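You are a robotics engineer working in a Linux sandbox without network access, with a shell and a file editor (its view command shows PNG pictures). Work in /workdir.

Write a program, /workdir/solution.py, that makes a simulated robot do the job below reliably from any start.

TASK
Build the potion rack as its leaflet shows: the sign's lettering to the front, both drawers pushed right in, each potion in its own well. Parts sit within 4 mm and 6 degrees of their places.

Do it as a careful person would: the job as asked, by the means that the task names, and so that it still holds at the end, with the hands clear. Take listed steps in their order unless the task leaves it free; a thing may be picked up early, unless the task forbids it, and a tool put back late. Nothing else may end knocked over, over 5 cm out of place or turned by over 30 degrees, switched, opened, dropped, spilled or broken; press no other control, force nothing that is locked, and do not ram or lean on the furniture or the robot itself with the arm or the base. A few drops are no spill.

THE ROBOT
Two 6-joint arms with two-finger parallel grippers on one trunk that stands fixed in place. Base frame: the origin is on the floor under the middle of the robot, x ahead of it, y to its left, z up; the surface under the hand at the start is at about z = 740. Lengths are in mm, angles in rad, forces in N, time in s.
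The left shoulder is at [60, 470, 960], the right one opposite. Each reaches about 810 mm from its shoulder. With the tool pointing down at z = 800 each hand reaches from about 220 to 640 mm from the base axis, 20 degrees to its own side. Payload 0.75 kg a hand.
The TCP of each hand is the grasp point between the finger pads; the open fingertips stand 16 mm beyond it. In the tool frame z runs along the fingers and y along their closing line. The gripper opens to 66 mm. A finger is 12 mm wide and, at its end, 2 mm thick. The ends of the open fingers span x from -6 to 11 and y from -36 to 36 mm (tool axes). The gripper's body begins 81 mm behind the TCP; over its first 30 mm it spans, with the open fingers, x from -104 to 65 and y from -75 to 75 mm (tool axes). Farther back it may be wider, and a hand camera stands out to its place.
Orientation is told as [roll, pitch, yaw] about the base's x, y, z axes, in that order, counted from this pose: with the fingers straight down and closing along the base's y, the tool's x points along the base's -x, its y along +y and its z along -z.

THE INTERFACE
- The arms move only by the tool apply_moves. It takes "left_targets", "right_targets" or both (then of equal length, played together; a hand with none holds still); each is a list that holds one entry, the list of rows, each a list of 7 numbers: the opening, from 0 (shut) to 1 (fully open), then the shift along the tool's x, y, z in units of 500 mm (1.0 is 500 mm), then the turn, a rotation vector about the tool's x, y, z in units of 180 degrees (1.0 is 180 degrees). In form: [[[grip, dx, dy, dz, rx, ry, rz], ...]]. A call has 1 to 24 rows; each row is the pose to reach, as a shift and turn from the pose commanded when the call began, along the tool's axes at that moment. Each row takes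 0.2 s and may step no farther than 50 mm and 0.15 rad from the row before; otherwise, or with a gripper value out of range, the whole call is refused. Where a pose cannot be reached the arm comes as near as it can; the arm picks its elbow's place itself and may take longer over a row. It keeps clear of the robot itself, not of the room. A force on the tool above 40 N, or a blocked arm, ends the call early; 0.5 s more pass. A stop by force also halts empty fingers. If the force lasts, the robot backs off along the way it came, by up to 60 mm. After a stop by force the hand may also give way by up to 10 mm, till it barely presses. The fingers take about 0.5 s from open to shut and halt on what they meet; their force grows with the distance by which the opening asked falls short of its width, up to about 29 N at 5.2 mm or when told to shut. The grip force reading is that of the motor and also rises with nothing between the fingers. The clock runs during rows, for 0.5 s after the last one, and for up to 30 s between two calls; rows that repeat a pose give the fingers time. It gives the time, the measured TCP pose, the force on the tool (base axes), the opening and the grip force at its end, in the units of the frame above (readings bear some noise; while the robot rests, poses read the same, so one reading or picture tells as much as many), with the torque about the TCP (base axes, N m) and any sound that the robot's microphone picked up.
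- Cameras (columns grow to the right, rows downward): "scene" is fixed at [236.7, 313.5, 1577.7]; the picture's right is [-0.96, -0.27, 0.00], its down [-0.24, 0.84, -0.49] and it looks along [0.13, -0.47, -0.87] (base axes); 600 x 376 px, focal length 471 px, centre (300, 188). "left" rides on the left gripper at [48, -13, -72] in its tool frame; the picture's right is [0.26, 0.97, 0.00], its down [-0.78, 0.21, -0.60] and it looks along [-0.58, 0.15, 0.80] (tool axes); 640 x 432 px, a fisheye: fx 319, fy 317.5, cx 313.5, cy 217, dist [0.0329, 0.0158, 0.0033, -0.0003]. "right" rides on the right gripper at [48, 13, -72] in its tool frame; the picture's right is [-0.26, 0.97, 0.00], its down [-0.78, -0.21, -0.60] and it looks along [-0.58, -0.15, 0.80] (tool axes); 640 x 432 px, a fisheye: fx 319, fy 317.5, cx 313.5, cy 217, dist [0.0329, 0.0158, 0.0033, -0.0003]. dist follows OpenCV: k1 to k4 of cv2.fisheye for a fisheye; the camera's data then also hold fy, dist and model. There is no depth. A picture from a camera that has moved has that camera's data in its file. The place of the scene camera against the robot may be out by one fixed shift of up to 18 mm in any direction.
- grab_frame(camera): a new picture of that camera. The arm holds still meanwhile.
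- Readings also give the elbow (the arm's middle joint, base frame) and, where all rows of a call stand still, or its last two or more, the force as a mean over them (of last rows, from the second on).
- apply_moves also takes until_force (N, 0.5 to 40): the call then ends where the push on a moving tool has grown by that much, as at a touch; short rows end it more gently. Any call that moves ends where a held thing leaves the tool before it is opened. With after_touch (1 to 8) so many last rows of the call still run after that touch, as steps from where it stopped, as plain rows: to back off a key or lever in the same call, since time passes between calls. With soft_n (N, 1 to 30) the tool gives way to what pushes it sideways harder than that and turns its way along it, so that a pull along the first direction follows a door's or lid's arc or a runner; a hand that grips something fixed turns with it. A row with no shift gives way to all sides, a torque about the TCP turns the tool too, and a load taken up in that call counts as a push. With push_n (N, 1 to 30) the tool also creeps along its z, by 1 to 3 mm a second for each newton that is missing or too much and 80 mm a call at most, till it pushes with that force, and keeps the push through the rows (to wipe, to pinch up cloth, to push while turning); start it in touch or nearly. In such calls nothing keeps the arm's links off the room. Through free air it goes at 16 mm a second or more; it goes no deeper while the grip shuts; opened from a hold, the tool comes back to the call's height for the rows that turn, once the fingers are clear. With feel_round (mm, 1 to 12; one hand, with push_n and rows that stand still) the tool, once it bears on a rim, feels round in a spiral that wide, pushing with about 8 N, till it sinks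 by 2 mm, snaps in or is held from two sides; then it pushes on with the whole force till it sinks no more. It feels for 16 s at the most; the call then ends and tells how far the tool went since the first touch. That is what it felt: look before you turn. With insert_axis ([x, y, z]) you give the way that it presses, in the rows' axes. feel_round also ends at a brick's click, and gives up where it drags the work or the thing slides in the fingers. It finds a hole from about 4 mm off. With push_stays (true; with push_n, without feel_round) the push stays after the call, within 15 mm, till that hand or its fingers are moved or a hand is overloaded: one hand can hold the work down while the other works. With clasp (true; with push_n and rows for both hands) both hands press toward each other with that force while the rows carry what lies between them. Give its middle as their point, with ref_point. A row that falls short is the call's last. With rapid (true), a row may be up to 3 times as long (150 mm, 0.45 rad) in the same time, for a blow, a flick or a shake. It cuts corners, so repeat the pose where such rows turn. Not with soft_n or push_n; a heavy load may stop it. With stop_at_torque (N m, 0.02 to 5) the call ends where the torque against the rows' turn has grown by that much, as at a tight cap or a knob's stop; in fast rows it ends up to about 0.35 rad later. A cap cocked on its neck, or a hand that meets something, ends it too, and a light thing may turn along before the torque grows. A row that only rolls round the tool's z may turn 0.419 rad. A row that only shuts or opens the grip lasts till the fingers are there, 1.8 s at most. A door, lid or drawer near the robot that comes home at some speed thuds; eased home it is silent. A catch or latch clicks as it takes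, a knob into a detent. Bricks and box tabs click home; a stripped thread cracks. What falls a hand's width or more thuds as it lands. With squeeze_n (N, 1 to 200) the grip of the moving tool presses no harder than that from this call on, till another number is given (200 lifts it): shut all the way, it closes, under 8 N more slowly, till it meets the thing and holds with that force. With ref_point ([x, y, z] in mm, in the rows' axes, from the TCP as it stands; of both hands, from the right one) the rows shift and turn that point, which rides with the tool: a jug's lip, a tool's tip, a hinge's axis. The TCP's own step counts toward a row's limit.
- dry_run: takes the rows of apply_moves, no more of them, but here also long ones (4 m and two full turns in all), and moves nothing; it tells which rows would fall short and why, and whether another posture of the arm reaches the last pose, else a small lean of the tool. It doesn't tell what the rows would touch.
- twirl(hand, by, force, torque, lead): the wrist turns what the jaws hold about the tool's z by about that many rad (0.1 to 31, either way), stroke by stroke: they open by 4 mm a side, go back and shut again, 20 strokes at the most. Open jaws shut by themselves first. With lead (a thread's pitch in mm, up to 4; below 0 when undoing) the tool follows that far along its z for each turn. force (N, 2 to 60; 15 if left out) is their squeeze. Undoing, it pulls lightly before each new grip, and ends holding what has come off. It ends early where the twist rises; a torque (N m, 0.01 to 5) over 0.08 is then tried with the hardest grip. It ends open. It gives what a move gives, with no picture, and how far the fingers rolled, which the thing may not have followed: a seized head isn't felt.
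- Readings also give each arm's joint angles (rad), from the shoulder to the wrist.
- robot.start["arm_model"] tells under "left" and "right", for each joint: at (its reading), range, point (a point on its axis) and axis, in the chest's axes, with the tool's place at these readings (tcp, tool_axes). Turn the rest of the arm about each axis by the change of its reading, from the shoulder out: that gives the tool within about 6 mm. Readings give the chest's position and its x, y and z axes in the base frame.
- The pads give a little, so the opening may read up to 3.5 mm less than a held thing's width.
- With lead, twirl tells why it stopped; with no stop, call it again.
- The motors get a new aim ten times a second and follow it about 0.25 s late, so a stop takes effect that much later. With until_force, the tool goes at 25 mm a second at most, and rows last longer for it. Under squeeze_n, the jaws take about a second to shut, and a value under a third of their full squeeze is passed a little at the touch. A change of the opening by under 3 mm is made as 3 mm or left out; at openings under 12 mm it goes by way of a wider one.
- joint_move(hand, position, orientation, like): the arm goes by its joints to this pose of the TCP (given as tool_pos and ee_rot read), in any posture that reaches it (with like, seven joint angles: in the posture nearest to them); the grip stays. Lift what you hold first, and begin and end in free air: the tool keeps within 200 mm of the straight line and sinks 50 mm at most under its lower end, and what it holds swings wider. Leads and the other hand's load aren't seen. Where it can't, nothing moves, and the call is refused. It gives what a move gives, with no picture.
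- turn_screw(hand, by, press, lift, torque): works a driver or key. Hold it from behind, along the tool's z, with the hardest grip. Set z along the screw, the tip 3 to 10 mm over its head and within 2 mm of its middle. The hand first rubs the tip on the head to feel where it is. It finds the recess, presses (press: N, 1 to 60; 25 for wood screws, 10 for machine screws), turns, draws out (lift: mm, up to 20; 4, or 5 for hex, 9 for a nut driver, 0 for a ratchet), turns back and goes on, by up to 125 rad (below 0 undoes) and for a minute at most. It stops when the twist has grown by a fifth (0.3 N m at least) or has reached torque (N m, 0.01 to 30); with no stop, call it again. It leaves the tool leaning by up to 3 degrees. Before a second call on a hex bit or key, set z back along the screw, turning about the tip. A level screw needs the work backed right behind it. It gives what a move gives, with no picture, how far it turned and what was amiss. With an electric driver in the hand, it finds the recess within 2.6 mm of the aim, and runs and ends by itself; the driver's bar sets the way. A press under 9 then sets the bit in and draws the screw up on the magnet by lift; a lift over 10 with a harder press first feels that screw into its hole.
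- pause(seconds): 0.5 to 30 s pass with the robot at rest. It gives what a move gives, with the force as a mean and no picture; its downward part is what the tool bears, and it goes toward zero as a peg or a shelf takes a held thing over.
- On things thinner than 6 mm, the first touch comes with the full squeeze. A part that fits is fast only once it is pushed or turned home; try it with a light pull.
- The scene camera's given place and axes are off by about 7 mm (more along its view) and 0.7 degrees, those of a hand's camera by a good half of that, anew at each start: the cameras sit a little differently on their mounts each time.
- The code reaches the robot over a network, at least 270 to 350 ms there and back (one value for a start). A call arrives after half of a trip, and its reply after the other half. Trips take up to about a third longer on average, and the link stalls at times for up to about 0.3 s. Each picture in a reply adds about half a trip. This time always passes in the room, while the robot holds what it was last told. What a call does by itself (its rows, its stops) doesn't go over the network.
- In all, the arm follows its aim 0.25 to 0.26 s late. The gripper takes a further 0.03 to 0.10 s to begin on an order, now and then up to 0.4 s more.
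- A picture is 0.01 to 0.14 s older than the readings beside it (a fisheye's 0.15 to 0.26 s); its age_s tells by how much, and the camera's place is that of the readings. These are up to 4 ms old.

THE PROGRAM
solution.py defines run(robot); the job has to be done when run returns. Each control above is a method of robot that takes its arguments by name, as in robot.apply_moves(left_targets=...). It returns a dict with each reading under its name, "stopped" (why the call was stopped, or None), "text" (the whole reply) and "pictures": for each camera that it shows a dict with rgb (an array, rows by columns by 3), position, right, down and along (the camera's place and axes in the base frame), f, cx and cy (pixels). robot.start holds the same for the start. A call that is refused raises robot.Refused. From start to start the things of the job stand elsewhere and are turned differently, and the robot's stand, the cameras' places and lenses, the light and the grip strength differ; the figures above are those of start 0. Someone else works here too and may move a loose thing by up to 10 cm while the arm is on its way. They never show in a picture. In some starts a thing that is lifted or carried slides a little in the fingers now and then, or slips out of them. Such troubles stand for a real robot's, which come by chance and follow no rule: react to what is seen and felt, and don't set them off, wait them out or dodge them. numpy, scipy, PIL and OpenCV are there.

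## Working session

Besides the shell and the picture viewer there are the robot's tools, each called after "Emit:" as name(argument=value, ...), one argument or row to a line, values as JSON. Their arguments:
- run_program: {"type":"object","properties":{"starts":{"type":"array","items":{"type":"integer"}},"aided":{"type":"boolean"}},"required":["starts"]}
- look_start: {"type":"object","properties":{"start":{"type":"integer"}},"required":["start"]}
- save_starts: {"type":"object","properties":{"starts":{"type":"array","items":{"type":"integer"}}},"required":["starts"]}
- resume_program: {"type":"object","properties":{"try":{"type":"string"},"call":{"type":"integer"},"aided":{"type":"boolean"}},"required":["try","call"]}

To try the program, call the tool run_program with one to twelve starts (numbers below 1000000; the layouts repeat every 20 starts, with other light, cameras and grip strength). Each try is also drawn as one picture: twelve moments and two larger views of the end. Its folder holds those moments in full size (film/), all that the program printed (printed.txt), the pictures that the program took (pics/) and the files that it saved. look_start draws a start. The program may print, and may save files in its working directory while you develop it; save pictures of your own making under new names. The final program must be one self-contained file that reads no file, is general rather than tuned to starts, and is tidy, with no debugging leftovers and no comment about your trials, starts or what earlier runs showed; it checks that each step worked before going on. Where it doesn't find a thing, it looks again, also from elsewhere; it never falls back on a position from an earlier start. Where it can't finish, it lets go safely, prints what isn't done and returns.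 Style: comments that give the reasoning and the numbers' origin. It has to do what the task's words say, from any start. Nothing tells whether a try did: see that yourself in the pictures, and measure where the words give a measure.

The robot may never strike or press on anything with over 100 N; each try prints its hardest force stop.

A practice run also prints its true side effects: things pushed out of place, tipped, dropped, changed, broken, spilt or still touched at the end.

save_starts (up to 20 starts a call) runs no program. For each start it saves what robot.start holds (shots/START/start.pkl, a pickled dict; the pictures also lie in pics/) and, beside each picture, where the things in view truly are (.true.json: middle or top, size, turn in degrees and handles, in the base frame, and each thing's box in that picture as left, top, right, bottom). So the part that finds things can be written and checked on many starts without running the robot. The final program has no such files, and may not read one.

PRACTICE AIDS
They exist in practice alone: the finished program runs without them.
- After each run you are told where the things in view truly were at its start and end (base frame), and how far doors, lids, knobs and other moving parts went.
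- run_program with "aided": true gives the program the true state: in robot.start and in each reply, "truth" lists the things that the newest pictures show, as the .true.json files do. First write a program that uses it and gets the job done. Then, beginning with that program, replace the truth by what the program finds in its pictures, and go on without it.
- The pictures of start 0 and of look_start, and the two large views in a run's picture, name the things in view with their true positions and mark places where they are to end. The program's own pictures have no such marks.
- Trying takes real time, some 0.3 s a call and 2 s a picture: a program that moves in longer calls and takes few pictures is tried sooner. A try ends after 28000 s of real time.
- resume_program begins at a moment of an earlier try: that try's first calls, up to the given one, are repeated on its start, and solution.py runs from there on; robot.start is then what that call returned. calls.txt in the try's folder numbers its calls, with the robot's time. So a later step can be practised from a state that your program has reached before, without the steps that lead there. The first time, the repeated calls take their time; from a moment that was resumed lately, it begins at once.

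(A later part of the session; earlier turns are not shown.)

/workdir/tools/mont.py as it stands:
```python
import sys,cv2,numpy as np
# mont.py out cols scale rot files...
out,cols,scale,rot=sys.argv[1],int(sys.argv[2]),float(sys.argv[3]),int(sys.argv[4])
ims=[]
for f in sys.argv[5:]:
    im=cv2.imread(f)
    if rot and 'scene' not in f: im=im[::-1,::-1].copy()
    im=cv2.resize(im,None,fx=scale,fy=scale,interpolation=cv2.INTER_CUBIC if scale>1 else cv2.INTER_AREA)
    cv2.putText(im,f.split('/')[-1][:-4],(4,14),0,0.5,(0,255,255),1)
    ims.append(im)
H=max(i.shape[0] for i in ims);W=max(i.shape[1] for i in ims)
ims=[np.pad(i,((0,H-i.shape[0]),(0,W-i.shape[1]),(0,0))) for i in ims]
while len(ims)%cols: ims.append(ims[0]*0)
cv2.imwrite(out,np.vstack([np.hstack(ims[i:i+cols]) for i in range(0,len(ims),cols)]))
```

Emit:
run_program(
  starts=[7],
  aided=true,
)

```text
start 7: the program ran to its end; ended at 333 s after 188 calls; force stops 0; side effects: none; picture: runs/011_start7/film.png
truly, at the start (base frame, mm): stepped side middle [518.0, 276.0, 831.0], turned 0.0 degrees; bottle tread middle [378.0, 245.0, 756.0], turned -90.0 degrees; herb drawer middle [422.0, -151.0, 766.0], turned -80.0 degrees; stepped side middle [458.0, 264.0, 831.0], turned -180.0 degrees; bottle tread middle [300.0, 245.0, 756.0], turned -90.0 degrees; herb drawer middle [422.0, -248.0, 766.0], turned -105.0 degrees; drawer divider middle [488.0, 168.0, 773.0], turned -90.0 degrees; potions sign middle [521.0, -202.0, 769.0], turned -90.0 degrees; red potion middle [328.0, -227.0, 774.0], turned -90.0 degrees; yellow potion middle [328.0, -115.0, 774.0], turned -90.0 degrees; blue potion middle [303.0, -283.0, 774.0], turned -90.0 degrees; green potion middle [303.0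, -171.0, 774.0], turned -90.0 degrees; potion rack plinth middle [428.0, 20.0, 764.0], turned -90.0 degrees; potion rack board middle [403.0, 20.0, 750.0], turned -90.0 degrees; potion rack leaflet middle [687.0, -77.0, 873.0], turned -84.0 degrees
truly, at the end (base frame, mm): stepped side middle [430.0, 86.0, 837.0], turned -90.0 degrees; bottle tread middle [395.0, 20.0, 812.0], turned -90.0 degrees; herb drawer middle [419.0, -151.0, 766.0], turned -80.0 degrees; stepped side middle [431.0, -46.0, 837.0], turned -90.0 degrees; bottle tread middle [439.0, 20.0, 854.0], turned 90.0 degrees; herb drawer middle [420.0, -248.0, 766.0], turned -105.0 degrees; drawer divider middle [412.0, 20.0, 780.0], turned -90.0 degrees; potions sign middle [474.0, 21.0, 919.0], turned -90.0 degrees; red potion middle [326.0, -227.0, 774.0], turned -90.0 degrees; yellow potion middle [326.0, -115.0, 774.0], turned -90.0 degrees; blue potion middle [301.0, -283.0, 774.0], turned -90.0 degrees; green potion middle [301.0, -171.0, 774.0], turned -90.0 degrees; potion rack plinth middle [425.0, 20.0, 764.0], turned -90.0 degrees; potion rack board middle [400.0, 21.0, 750.0], turned -90.0 degrees; potion rack leaflet middle [687.0, -77.0, 873.0], turned -84.0 degrees
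-2.8 -0. ] F[-3.4  3.4  6.4] depth 10.9
   look157 l ok=True rack=53,1.00 hand[ 0.3 -0.9 -0.5 -0.1 -0.   0. ] tread=140,0.86 w=41.2 at[ 15.1   1.4 100.5  -0.1  -3.   -0. ] err[3.7 0.4 1.5]
      lean158 cmd[-0.   1.3  2.2 -0.1 -3.  -0. ] now[-0.1  0.9  2.  -0.1 -2.8 -0.1] F[-0.7  0.5  7.1] depth 10.6
    seating -> True [-0.1  0.9  2.  -0.1 -2.8 -0.1]
   look161 l ok=True rack=93,0.99 hand[ 0.5  0.9 -0.7  0.  -0.  -0.1] tread=131,0.92 at[15.   1.3 99.8  0.  -1.8  0.1] err[2.8 0.3 1.8]
[161] pick_up sign R 1.7 p[ 0 24 26] z[-0 7 -7] cam[-0 -7 -7] str490
   look165 r ok=True rack=125,0.97 hand[ 7.8  0.4 -2.2 -0.2 -0.8  0.1] sign=102,1.00 at[  93.4 -223.4   -0.1   -0.     1.7   -0. ] err[ 2.9 -2.4 -0.1]
   look167 r ok=True rack=91,0.99 hand[-0.6  0.2 -0.2 -0.   0.1 -0.1] sign=124,0.98 at[  93.2 -223.6   -0.2    0.1    2.1   -0.1] err[ 2.9 -2.6 -0.2]
   look171 r ok=True rack=111,0.99 hand[ 0.1 -0.3  0.1 -0.  -0.2  0.1] sign=99,0.64 w=4.8 at[  91.6 -223.    32.5    0.3    2.6   -0.3] err[ 3.5 -2.2  0.5]
[171] seat sign R 1.4 p[ 0 24 26] z[ 0 7 -7] cam[ 0 -7 -7] str571 pivot[-3.  0.  0.] entry[  2.2   0.   11.3   0.  -10.    0. ]
   look174 r ok=True rack=53,1.00 hand[ 1.  -1.8  0.3 -0.6  0.2  0.2] sign=98,0.66 w=4.8 at[ 51.7  -1.2 185.1  -0.7  -9.2   0.3] err[ 2.5 -1.   1.8]
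   look176 r ok=True rack=54,1.00 hand[ 0.7  0.2  0.4 -0.1  0.  -0.1] sign=101,0.63 w=4.8 at[ 51.9  -0.5 178.7  -0.1  -9.9   0.2] err[ 3.5 -1.4  2.4]
      lean180 cmd[  2.2   0.   11.3   0.  -10.    0. ] now[ 1.  -1.5  7.2 -0.4 -9.8  0.2] F[ 1.4 -0.1  0.9] depth 4.1
    sweep (array([-1., -0., -0.]), 2.5, 3) [ 1.  -1.5  7.2 -0.4 -9.8  0.2]
   look181 r ok=True rack=57,1.00 hand[-0.5  0.2  0.   0.  -0.  -0. ] sign=95,0.64 w=4.8 at[ 50.3  -0.4 166.5  -0.3  -9.9   0.1] err[ 2.9 -1.2  2.2]
      lean182 cmd[2.2 0.  4.8 0.  0.  0. ] now[-1.3 -2.5 -4.7 -1.1  0.   0.5] F[-5.5 -5.4  0. ] depth 16.0
      lean183 cmd[0. 0. 0. 0. 0. 0.] now[-1.3 -0.5 -5.8 -0.4  0.3  0.3] F[2.7 2.2 4.6] depth 17.1
   look184 r ok=True rack=50,1.00 hand[-0.4 -0.9 -0.3 -0.  -0.1  0.1] sign=95,0.64 w=4.8 at[ 49.3  -0.2 153.4  -1.2   0.3   0.2] err[ 3.4 -1.8  2.4]
      lean185 cmd[-0.4 -1.1 -4.9 -1.2  0.3  0.2] now[-0.7  0.9 -6.2 -0.6  0.3 -0. ] F[2.  1.7 5.8] depth 17.5
    seating -> True [-0.7  0.9 -6.2 -0.6  0.3 -0. ]
   look188 r ok=True rack=85,1.00 hand[-0.3 -0.1 -0.4 -0.1 -0.  -0.1] sign=102,0.84 at[ 48.7   1.4 152.   -0.6   1.1   0. ] err[3.1 0.6 2. ]
MISHAP the sign doesn't sit right
real 188.23082613945007
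```

```bash
cd /workdir && cut -c1-190 runs/011_start7/printed.txt | head -150
```

```text
left (949, np.float64(0.9093782929399368)) [ 0.7 -1.3 -2.1  0.7 -1.7  0.6]
right (1295, np.float64(0.9505791505791505)) [ 5.8  5.5 -5.5 -4.2  1.2 -0.2]
[2] pick_up side L 0.7 p[-22  0 38] z[ 0 -9 -5] cam[-0 5 -9] str403
   look6 l ok=True rack=89,0.85 hand[ 4.2 -3.6 -0.2  0.2  0.  -0.1] side=88,0.90 at[ 30.1 244.5  -0.1   0.2   0.1 -89.9] err[-0.   0.2 -0.1]
   look8 l ok=True rack=77,0.92 hand[-0.2  0.1  0.3  0.   0.1  0. ] side=58,0.95 at[ 30.1 244.4  -0.1   0.3   0.1 -89.9] err[-0.1  0.1 -0.1]
   look12 l ok=True rack=91,0.95 hand[-0.1 -0.1  0.   0.  -0.1 -0. ] side=42,0.71 w=6.9 at[ 29.  243.5  32.7  -0.    0.1 -90.2] err[0.1 0.4 0.7]
[12] seat right side L 0.2 p[-22  0 38] z[ 9 0 -5] cam[-5 0 -9] str547 pivot[-36.   0.   0.] entry[ 3.5  1.8 14.   3.  -7.   0. ]
   look16 l ok=True rack=214,0.96 hand[-1.  -2.1 -1.8  0.3 -0.2 -0. ] side=63,0.84 w=6.9 at[  7.4 -69.5  46.3   2.4  -7.2  -0.6] err[ 0.2  0.2 -0.4]
   look18 l ok=True rack=215,0.96 hand[ 0.  -0.7  0.  -0.   0.  -0.1] side=64,0.73 w=6.9 at[  7.5 -63.3  26.5   3.2  -6.8   0.3] err[ 0.8  0.1 -0.2]
      lean23 cmd[ 3.5  1.8 14.   3.  -7.   0. ] now[ 3.   0.8 12.4  2.8 -6.9 -0.1] F[ 0.3 -1.6  2.9] depth 1.6
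    sweep (array([-0., -1., -0.]), 3, 3) [ 3.   0.8 12.4  2.8 -6.9 -0.1]
      lean24 cmd[ 3.5 -0.2 12.4  3.  -7.   0. ] now[ 2.3  1.5  7.2  3.6 -6.7 -0.4] F[0.1 4.6 3. ] depth 6.8
    sweep (array([-1., -0., -0.]), 0.5, 11) [ 2.3  1.5  7.2  3.6 -6.7 -0.4]
      lean25 cmd[ 1.5 -0.2  7.2  3.  -7.   0. ] now[ 2.5  1.4  4.3  3.5 -6.8 -0.3] F[2.  3.  3.1] depth 9.7
      lean26 cmd[-0.5 -0.2  4.3  3.  -7.   0. ] now[ 2.5  1.2  2.9  3.3 -6.8 -0.3] F[3.4 0.2 2.6] depth 11.1
   look27 l ok=True rack=155,0.99 hand[-0.1 -0.5  0.  -0.1  0.1 -0.1] side=46,0.61 w=6.9 at[  7.9 -65.6  13.1   3.1  -6.3  -0.2] err[ 2.  -0.   0.5]
      lean28 cmd[-0.5 -0.2  1.9  0.   0.   0. ] now[ 1.8 -0.2 -0.4  0.9 -1.4 -0.2] F[ 0.5 -0.2  9.6] depth 14.4
      lean29 cmd[0. 0. 0. 0. 0. 0.] now[ 1.9 -0.3 -0.3  0.9 -1.2 -0.2] F[-1.1  1.9  9.4] depth 14.3
   look30 l ok=True rack=192,0.96 hand[0.1 0.2 0.1 0.1 0.  0. ] side=43,0.51 w=6.9 at[  6.8 -66.1   6.2   1.2  -0.2  -0.2] err[ 1.4 -0.8  0.2]
      lean31 cmd[ 0.8  0.   0.   1.2 -0.2 -0.2] now[ 0.9  0.  -0.   1.3 -0.4 -0.4] F[-1.8  4.2  4.6] depth 14.0
    seating -> True [ 0.9  0.  -0.   1.3 -0.4 -0.4]
   look34 l ok=True rack=256,0.98 hand[-1.  -0.1 -0.3 -0.1  0.  -0.1] side=112,0.90 at[  7.8 -66.2   5.8   0.1  -0.2  -0.2] err[ 2.5 -0.3 -0.2]
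[34] pick_up side L 0.3 p[-22  0 38] z[ 0  3 -10] cam[ 0 10 3] str535
   look37 l ok=True rack=90,0.99 hand[-0.8 -0.5  0.8  0.5 -0.1  0.1] side=78,0.78 at[ 90.3 256.7  -0.1  -0.   -0.2  89.9] err[ 0.1  0.6 -0.1]
   look39 l ok=True rack=60,1.00 hand[-0.3 -0.   0.1  0.  -0.1 -0.1] side=88,0.61 at[ 90.2 256.7  -0.1  -0.   -0.1  89.9] err[ 0.1  0.6 -0.1]
   look43 l ok=True rack=16,1.00 hand[ 0.2 -0.  -0.1  0.   0.   0. ] side=85,0.56 w=6.9 at[ 91.  258.4  33.2   0.5  -0.2  90.3] err[0.2 0.7 0.2]
[43] seat left side L 0.0 p[-22  0 38] z[ 3  0 -10] cam[10 0 3] str484 pivot[-36.   0.   0.] entry[ 3.5  1.8 14.   3.  -7.   0. ]
   look46 l ok=True rack=113,0.86 hand[ 0.   1.3 -0.6 -0.  -0.6 -0. ] side=85,0.60 w=6.9 at[ 8.  66.3 44.4  2.9 -6.3  0.2] err[ 0.1 -0.9 -0.2]
   look48 l ok=True rack=112,0.89 hand[-0.3  0.   0.2  0.1 -0.1  0. ] side=86,0.63 w=6.9 at[ 8.6 68.  31.   2.9 -7.  -0.3] err[ 0.6 -0.1  0.3]
      lean52 cmd[ 3.5  1.8 14.   3.  -7.   0. ] now[ 3.2  2.6 12.7  3.2 -7.2 -0. ] F[0.6 1.  9.6] depth 1.3
    sweep (array([-0., -1., -0.]), 3, 3) [ 3.2  2.6 12.7  3.2 -7.2 -0. ]
      lean53 cmd[ 3.5 -0.2 12.7  3.  -7.   0. ] now[ 2.9  2.6 12.8  3.2 -7.1 -0. ] F[-1.5  2.4  7.7] depth 1.2
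      lean54 cmd[ 3.5 -2.2 12.7  3.  -7.   0. ] now[ 3.4  2.1 12.7  3.5 -7.   0.1] F[-2.3  5.   9.2] depth 1.3
      lean55 cmd[ 3.5 -4.2 12.7  3.  -7.   0. ] now[ 0.4  0.9  5.7  3.9 -6.4  0.1] F[0.8 3.  1.1] depth 8.3
    sweep (array([-1., -0., -0.]), 0.5, 11) [ 0.4  0.9  5.7  3.9 -6.4  0.1]
      lean56 cmd[ 1.5 -4.2  5.7  3.  -7.   0. ] now[ 0.9  1.   2.2  3.9 -6.5  0.2] F[-0.3  1.4  7.7] depth 11.8
   look57 l ok=True rack=108,0.83 hand[ 0.1  0.4 -0.3  0.  -0.1 -0. ] side=71,0.59 w=6.9 at[ 6.5 66.6 12.5  4.  -6.2  0.2] err[ 0.6 -1.  -0.2]
      lean58 cmd[ 1.5 -4.2  1.5  0.   0.   0. ] now[-0.4  0.1 -0.1  0.5  0.  -0.1] F[-4.   5.5  8.6] depth 14.1
      lean59 cmd[0. 0. 0. 0. 0. 0.] now[-0.1 -0.  -0.3  0.2 -0.1 -0.3] F[-0.1 -0.8 13.9] depth 14.3
   look60 l ok=True rack=104,0.84 hand[-0.1  0.2  0.3 -0.  -0.1 -0. ] side=66,0.59 w=6.9 at[ 5.4 65.7  5.5  0.3  0.3 -0.1] err[ 0.9 -0.7 -0.5]
      lean61 cmd[-0.6 -0.2 -0.3  0.3  0.3 -0.1] now[-0.5 -0.4 -0.3  0.1  0.2 -0. ] F[-0.5 -0.5  9.9] depth 14.3
    seating -> True [-0.5 -0.4 -0.3  0.1  0.2 -0. ]
   look64 l ok=True rack=153,0.82 hand[ 1.  -0.8 -0.6  0.   0.1 -0. ] side=96,0.66 at[ 5.7 66.1  5.6  0.3  0.3  0.1] err[ 0.1 -0.4 -0.4]
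[64] pick_up divider L 1.2 p[-24  0 34] z[ 7 -0 -7] cam[-7 0 -7] str399
   look67 l ok=True rack=74,1.00 hand[ 0.2 -1.4 -0.2 -0.   0.2 -0. ] divider=55,0.82 at[ 60.5 148.1  -0.2   0.2   0.2   0. ] err[ 0.6 -0.   0.3]
   look69 l ok=True rack=61,0.98 hand[ 0.   0.1  0.1  0.  -0.1  0.1] divider=58,0.83 at[ 60.6 148.   -0.2   0.2   0.2   0.1] err[ 0.7 -0.1  0.3]
   look73 l ok=True rack=62,0.94 hand[ 0.   0.6  0.1 -0.  -0.  -0.1] divider=55,0.85 w=6.8 at[ 62.  146.1  37.8  -0.1  -0.   -0. ] err[1.  0.1 0.3]
[73] seat divider L 0.3 p[-24  0 34] z[ 7 0 -7] cam[-7 0 -7] str487 pivot[-22.   0.   0.] entry[ 3.5  1.8 14.   3.  -7.   0. ]
   look76 l ok=True rack=154,0.95 hand[-0.9 -0.9 -0.4  0.1  0.1 -0.1] divider=60,0.70 w=6.8 at[-9.8  1.7 41.3  3.  -6.6 -0.2] err[ 2.4 -0.6 -0.4]
   look78 l ok=True rack=145,0.94 hand[ 0.1 -0.2 -0.2  0.   0.1  0. ] divider=60,0.65 w=6.8 at[-8.4  2.4 28.3  2.8 -7.2 -0. ] err[ 2.5  0.2 -0.4]
      lean81 cmd[ 3.5  1.8 14.   3.  -7.   0. ] now[ 1.8  0.6 11.   3.3 -7.1 -0.2] F[-0.2  1.2  1.7] depth 3.0
    sweep (array([-0., -1., -0.]), 3, 3) [ 1.8  0.6 11.   3.3 -7.1 -0.2]
      lean82 cmd[ 3.5 -0.2 11.   3.  -7.   0. ] now[ 2.3  0.8  7.   3.6 -7.  -0.1] F[-0.5  3.9  2.5] depth 7.0
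    sweep (array([-1., -0., -0.]), 0.5, 11) [ 2.3  0.8  7.   3.6 -7.  -0.1]
      lean83 cmd[ 1.5 -0.2  7.   3.  -7.   0. ] now[ 2.2  0.9  4.7  3.5 -7.1  0. ] F[0.5 3.3 2.4] depth 9.3
      lean84 cmd[-0.5 -0.2  4.7  3.  -7.   0. ] now[ 2.3  0.8  4.4  3.3 -7.2  0.3] F[0.5 2.2 3.9] depth 9.6
      lean85 cmd[-2.5 -0.2  4.4  3.  -7.   0. ] now[ 2.4  0.8  4.1  3.2 -7.3  0.3] F[4.1 0.4 3. ] depth 9.9
      lean86 cmd[-4.5 -0.2  4.1  3.  -7.   0. ] now[ 2.5  0.8  3.9  3.2 -7.4  0.5] F[ 4.9 -1.1  2.6] depth 10.1
      lean87 cmd[-6.5 -0.2  3.9  3.  -7.   0. ] now[ 2.3  1.   3.9  3.1 -7.5  0.6] F[ 7.2 -2.   1. ] depth 10.1
      lean88 cmd[-8.5 -0.2  3.9  3.  -7.   0. ] now[ 2.2  1.2  3.8  3.1 -7.6  0.4] F[ 9.  -2.6  1.4] depth 10.2
      lean89 cmd[-10.5  -0.2   3.8   3.   -7.    0. ] now[ 2.2  1.5  4.   3.1 -7.7  0.6] F[ 9.8 -4.1  2.2] depth 10.0
      lean90 cmd[-12.5  -0.2   3.8   3.   -7.    0. ] now[ 1.5  1.9  3.7  3.1 -7.8  0.7] F[10.9 -5.6  1.9] depth 10.3
      lean91 cmd[-14.5  -0.2   3.7   3.   -7.    0. ] now[ 0.5  2.1  3.7  3.2 -7.9  0.7] F[12.1 -4.7  2.1] depth 10.3
      lean92 cmd[-16.5  -0.2   3.7   3.   -7.    0. ] now[-0.6  2.2  3.4  3.3 -7.9  0.7] F[12.2 -3.6  2.9] depth 10.6
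   look93 l ok=True rack=87,0.87 hand[-1.6 -1.   1.8  0.1  0.1  0. ] divider=45,0.53 w=6.9 at[-11.1   0.4  13.1   2.4  -9.1  -0.3] err[ 4.  -0.7  0.2]
      lean94 cmd[-5.6 -0.2  2.2  0.   0.   0. ] now[-2.7 -0.6  1.4  0.9 -1.2 -0.2] F[-0.6  1.8 12.4] depth 12.6
      lean95 cmd[0. 0. 0. 0. 0. 0.] now[-2.5 -0.8  1.2  0.8 -1.  -0.4] F[-6.7  7.1 15. ] depth 12.8
   look96 l ok=True rack=90,0.82 hand[-0.2  0.1  0.1  0.1  0.   0.1] divider=44,0.59 w=6.9 at[-9.5  0.1 11.6  1.9 -8.9  0.2] err[ 5.7 -0.7 -0.2]
      lean97 cmd[2.  0.  0.  1.5 0.  0. ] now[ 1.1  1.  -0.7  2.  -0.2 -0.3] F[-3.2  6.6  9. ] depth 14.7
      lean98 cmd[-2.   0.   0.  -1.5  0.   0. ] now[ 1.6  0.3 -0.9 -0.4 -0.4 -0.2] F[ 1.2 -0.7 12.9] depth 14.9
      lean99 cmd[0. 0. 0. 0. 0. 0.] now[ 1.4  0.6 -0.9  0.4 -0.2 -0.1] F[-1.   4.6  7.1] depth 14.9
      lean100 cmd[0.  2.  0.  0.  1.5 0. ] now[ 0.9  0.8 -1.2  0.6  0.8 -0.4] F[-1.2  3.7 12.8] depth 15.2
      lean101 cmd[ 0.  -2.   0.   0.  -1.5  0. ] now[ 2.4 -0.  -0.6  0.6 -1.4  0.2] F[-2.   6.2  9.2] depth 14.6
      lean102 cmd[0. 0. 0. 0. 0. 0.] now[ 2.2  0.1 -0.9  0.8 -0.8 -0.2] F[ 0.6  1.4 12.7] depth 14.9
   look103 l ok=True rack=55,0.96 hand[-0.3 -0.  -0.3  0.2 -0.1  0.1] divider=39,0.77 w=6.8 at[-9.8 -0.2  6.4  0.6 -1.8 -0.4] err[ 5.4 -0.5 -1.1]
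      lean104 cmd[ 3.2 -0.1 -0.3  0.6 -1.8 -0.4] now[ 3.  -0.1 -0.1  0.9 -1.8 -0.4] F[-2.8  4.8  3. ] depth 14.1
    seating -> True [ 3.  -0.1 -0.1  0.9 -1.8 -0.4]
   look107 l ok=True rack=134,0.88 hand[-1.1  0.3 -0.1 -0.  -0.  -0. ] divider=64,0.77 at[-10.   -0.1   6.5   0.6  -1.8  -0.3] err[ 5.2 -0.4 -0. ]
[107] pick_up tread L 1.2 p[ 0 20 8] z[ -0  0 -10] cam[-0 10 0] str381
   look110 l ok=True rack=138,0.98 hand[-0.7  2.6 -0.   0.4 -0.1  0.1] tread=167,1.00 at[-49.5 225.8   0.3   0.1   0.    0. ] err[2.5 0.8 0.4]
   look112 l ok=True rack=101,1.00 hand[ 0.1  0.   0.2  0.1 -0.   0.1] tread=173,0.99 at[-49.5 225.9   0.4   0.    0.   -0. ] err[2.5 0.9 0.4]
   look116 l ok=True rack=73,0.99 hand[ 0.1  0.2 -0.4 -0.  -0.  -0. ] tread=167,0.98 w=41.4 at[-49.  225.4  35.3   0.1   0.1   0.1] err[3.  0.4 0.3]
[116] seat lower tread L 0.9 p[ 0 20 8] z[ 0 -0 -10] cam[ 0 10 -0] str555 pivot[0. 0. 0.] entry[-2.   1.3 12.6  0.  -7.   0. ]
   look119 l ok=True rack=77,0.92 hand[-0.7  2.  -1.3  0.3 -0.5  0. ] tread=165,0.98 w=41.4 at[-30.1   1.7  85.7   0.2  -6.3  -0.3] err[ 2.1  0.6 -0.4]
   look121 l ok=True rack=91,0.95 hand[0.  0.1 0.7 0.  0.1 0.1] tread=166,0.98 w=41.4 at[-30.3   1.   71.5   0.2  -7.   -0.3] err[2.9 0.  0.5]
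      lean124 cmd[-2.   1.3 12.6  0.  -7.   0. ] now[-1.5  3.2  6.4  0.7 -7.   0.2] F[1.2 0.9 2. ] depth 6.2
    sweep (array([-0., -1., -0.]), 4.3235294117647065, 4) [-1.5  3.2  6.4  0.7 -7.   0.2]
    sweep (array([1., 0., 0.]), 1.5, 4) [-1.5  3.2  6.4  0.7 -7.   0.2]
   look125 l ok=True rack=110,0.75 hand[-0.2  0.3  0.   0.1 -0.   0.1] tread=158,0.99 w=41.4 at[-30.    2.5  62.7   0.7  -6.9   0.1] err[ 3.2 -0.6  0.6] side:55,0.13
      lean126 cmd[-2.   1.3  4.7  0.  -2.5  0. ] now[-1.9  3.6  1.8  0.3 -2.9  0.2] F[-1.9  1.9  4.3] depth 10.8
      lean127 cmd[ 0.   0.   1.2  0.  -2.5  0. ] now[-1.3  1.3  1.1  0.4 -2.6 -0. ] F[-2.7  4.3  7.5] depth 11.5
   look128 l ok=True rack=101,0.97 hand[-0.1  0.6  0.2  0.2 -0.1 -0. ] tread=166,0.93 w=41.4 at[-29.6   0.9  57.3  -0.2  -2.4   0. ] err[ 3.1 -0.1  0.3]
      lean129 cmd[-0.6  1.4  1.1 -0.2 -2.4  0. ] now[-0.2  1.3  1.1 -0.3 -2.4  0.1] F[-0.1  1.4  7.4] depth 11.5
    seating -> True [-0.2  1.3  1.1 -0.3 -2.4  0.1]
   look132 l ok=True rack=137,0.96 hand[ 0.2  0.4 -0.7 -0.2  0.1  0.1] tread=169,0.96 at[-29.1   0.8  57.   -0.1  -1.7   0. ] err[ 2.7 -0.2  1. ]
[132] pick_up tread L 1.4 p[0 0 8] z[ -0  3 -10] cam[ 0 -10 -3] str365
   look135 l ok=True rack=39,1.00 hand[-0.4 -1.4 -1.  -0.1  0.1  0.2] tread=140,1.00 at[-128.1  225.6    0.2   -0.     0.1   -0.2] err[1.9 0.7 0.2]
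   look137 l ok=True rack=29,1.00 hand[ 0.4 -0.1  0.1 -0.1  0.   0. ] tread=153,0.92 at[-128.1  225.8    0.2    0.     0.    -0.2] err[1.9 0.8 0.2]
   look141 l ok=True rack=18,0.89 hand[-0.  0. -0. -0. -0. -0.] tread=154,0.81 w=41.2 at[-127.6  224.8   35.6   -0.4    0.4  179.7] err[ 2.3 -0.2  0.6]
[141] seat upper tread L -0.1 p[0 0 8] z[ 0 -3 -10] cam[ 0 10 -3] str563 pivot[0. 0. 0.] entry[-2.   1.3 12.6  0.  -7.   0. ]
   look145 l ok=True rack=33,0.94 hand[-0.   3.1 -0.3  0.3 -0.4  0.1] tread=147,0.91 w=41.2 at[ 16.2   2.6 131.4  -0.2  -6.7  -0. ] err[ 3.4 -0.3  1.4]
   look147 l ok=True rack=48,0.98 hand[-0.3 -0.4  0.4  0.1  0.1  0. ] tread=137,0.92 w=41.2 at[ 12.1   3.1 113.6   0.8  -6.6  -0. ] err[ 3.3 -0.   1.6]
      lean152 cmd[-2.   1.3 12.6  0.  -7.   0. ] now[-0.7  2.3 11.  -0.  -7.3 -0.1] F[ 2.9 -2.5  4.3] depth 1.6
    sweep (array([-0., -1., -0.]), 6.794117647058823, 4) [-0.7  2.3 11.  -0.  -7.3 -0.1]
      lean153 cmd[-2.  -0.7 11.   0.  -7.   0. ] now[-1.3  3.2  5.4  0.4 -6.9  0. ] F[-0.5  1.7  2.8] depth 7.2
    sweep (array([1., 0., 0.]), 1.5, 4) [-1.3  3.2  5.4  0.4 -6.9  0. ]
   look154 l ok=True rack=46,0.98 hand[-0.   0.8 -0.   0.1 -0.  -0. ] tread=142,0.94 w=41.2 at[ 14.7   3.1 103.9  -0.1  -6.8  -0. ] err[3.8 0.1 0.9]
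      lean155 cmd[-2.  -0.7  4.   0.  -2.5  0. ] now[-0.2  1.6  2.3  0.3 -2.8  0.3] F[0.  2.6 3.2] depth 10.3
      lean156 cmd[ 0.   0.   1.2  0.  -2.5  0. ] now[ 0.8  1.   1.7  0.  -2.8 -0. ] F[-3.4  3.4  6.4] depth 10.9
   look157 l ok=True rack=53,1.00 hand[ 0.3 -0.9 -0.5 -0.1 -0.   0. ] tread=140,0.86 w=41.2 at[ 15.1   1.4 100.5  -0.1  -3.   -0. ] err[3.7 0.4 1.5]
      lean158 cmd[-0.   1.3  2.2 -0.1 -3.  -0. ] now[-0.1  0.9  2.  -0.1 -2.8 -0.1] F[-0.7  0.5  7.1] depth 10.6
    seating -> True [-0.1  0.9  2.  -0.1 -2.8 -0.1]
   look161 l ok=True rack=93,0.99 hand[ 0.5  0.9 -0.7  0.  -0.  -0.1] tread=131,0.92 at[15.   1.3 99.8  0.  -1.8  0.1] err[2.8 0.3 1.8]
[161] pick_up sign R 1.7 p[ 0 24 26] z[-0 7 -7] cam[-0 -7 -7] str490
   look165 r ok=True rack=125,0.97 hand[ 7.8  0.4 -2.2 -0.2 -0.8  0.1] sign=102,1.00 at[  93.4 -223.4   -0.1   -0.     1.7   -0. ] err[ 2.9 -2.4 -0.1]
   look167 r ok=True rack=91,0.99 hand[-0.6  0.2 -0.2 -0.   0.1 -0.1] sign=124,0.98 at[  93.2 -223.6   -0.2    0.1    2.1   -0.1] err[ 2.9 -2.6 -0.2]
   look171 r ok=True rack=111,0.99 hand[ 0.1 -0.3  0.1 -0.  -0.2  0.1] sign=99,0.64 w=4.8 at[  91.6 -223.    32.5    0.3    2.6   -0.3] err[ 3.5 -2.2  0.5]
[171] seat sign R 1.4 p[ 0 24 26] z[ 0 7 -7] cam[ 0 -7 -7] str571 pivot[-3.  0.  0.] entry[  2.2   0.   11.3   0.  -10.    0. ]
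   look174 r ok=True rack=53,1.00 hand[ 1.  -1.8  0.3 -0.6  0.2  0.2] sign=98,0.66 w=4.8 at[ 51.7  -1.2 185.1  -0.7  -9.2   0.3] err[ 2.5 -1.   1.8]
   look176 r ok=True rack=54,1.00 hand[ 0.7  0.2  0.4 -0.1  0.  -0.1] sign=101,0.63 w=4.8 at[ 51.9  -0.5 178.7  -0.1  -9.9   0.2] err[ 3.5 -1.4  2.4]
      lean180 cmd[  2.2   0.   11.3   0.  -10.    0. ] now[ 1.  -1.5  7.2 -0.4 -9.8  0.2] F[ 1.4 -0.1  0.9] depth 4.1
    sweep (array([-1., -0., -0.]), 2.5, 3) [ 1.  -1.5  7.2 -0.4 -9.8  0.2]
   look181 r ok=True rack=57,1.00 hand[-0.5  0.2  0.   0.  -0.  -0. ] sign=95,0.64 w=4.8 at[ 50.3  -0.4 166.5  -0.3  -9.9   0.1] err[ 2.9 -1.2  2.2]
      lean182 cmd[2.2 0.  4.8 0.  0.  0. ] now[-1.3 -2.5 -4.7 -1.1  0.   0.5] F[-5.5 -5.4  0. ] depth 16.0
      lean183 cmd[0. 0. 0. 0. 0. 0.] now[-1.3 -0.5 -5.8 -0.4  0.3  0.3] F[2.7 2.2 4.6] depth 17.1
   look184 r ok=True rack=50,1.00 hand[-0.4 -0.9 -0.3 -0.  -0.1  0.1] sign=95,0.64 w=4.8 at[ 49.3  -0.2 153.4  -1.2   0.3   0.2] err[ 3.4 -1.8  2.4]
      lean185 cmd[-0.4 -1.1 -4.9 -1.2  0.3  0.2] now[-0.7  0.9 -6.2 -0.6  0.3 -0. ] F[2.  1.7 5.8] depth 17.5
    seating -> True [-0.7  0.9 -6.2 -0.6  0.3 -0. ]
   look188 r ok=True rack=85,1.00 hand[-0.3 -0.1 -0.4 -0.1 -0.  -0.1] sign=102,0.84 at[ 48.7   1.4 152.   -0.6   1.1   0. ] err[3.1 0.6 2. ]
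MISHAP the sign doesn't sit right
real 188.23082613945007
```

View /workdir/runs/011_start7/film.png

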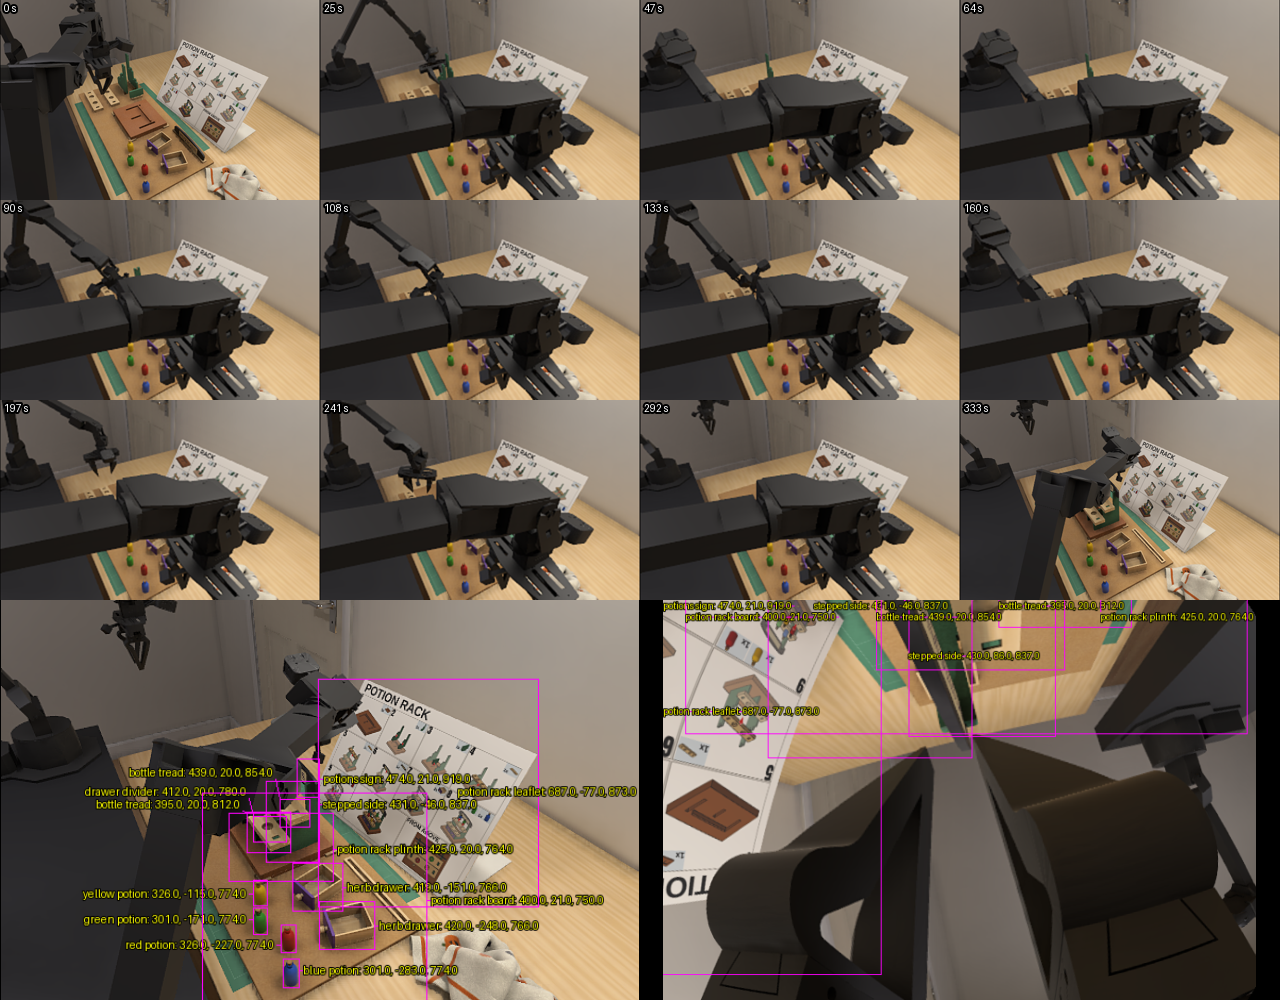

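```bash
cd /workdir && ls runs/011_start7/pics | tail -12; cd runs/011_start7; ../../py ../../tools/mont.py ../../tmp/m.png 2 0.85 0 fit0165.jpg fit0176.jpg fit0184.jpg fit0188.jpg
```

```text
201_right.json
201_right.png
205_right.json
205_right.png
207_right.json
207_right.png
212_right.json
212_right.png
215_right.json
215_right.png
220_right.json
220_right.png
```

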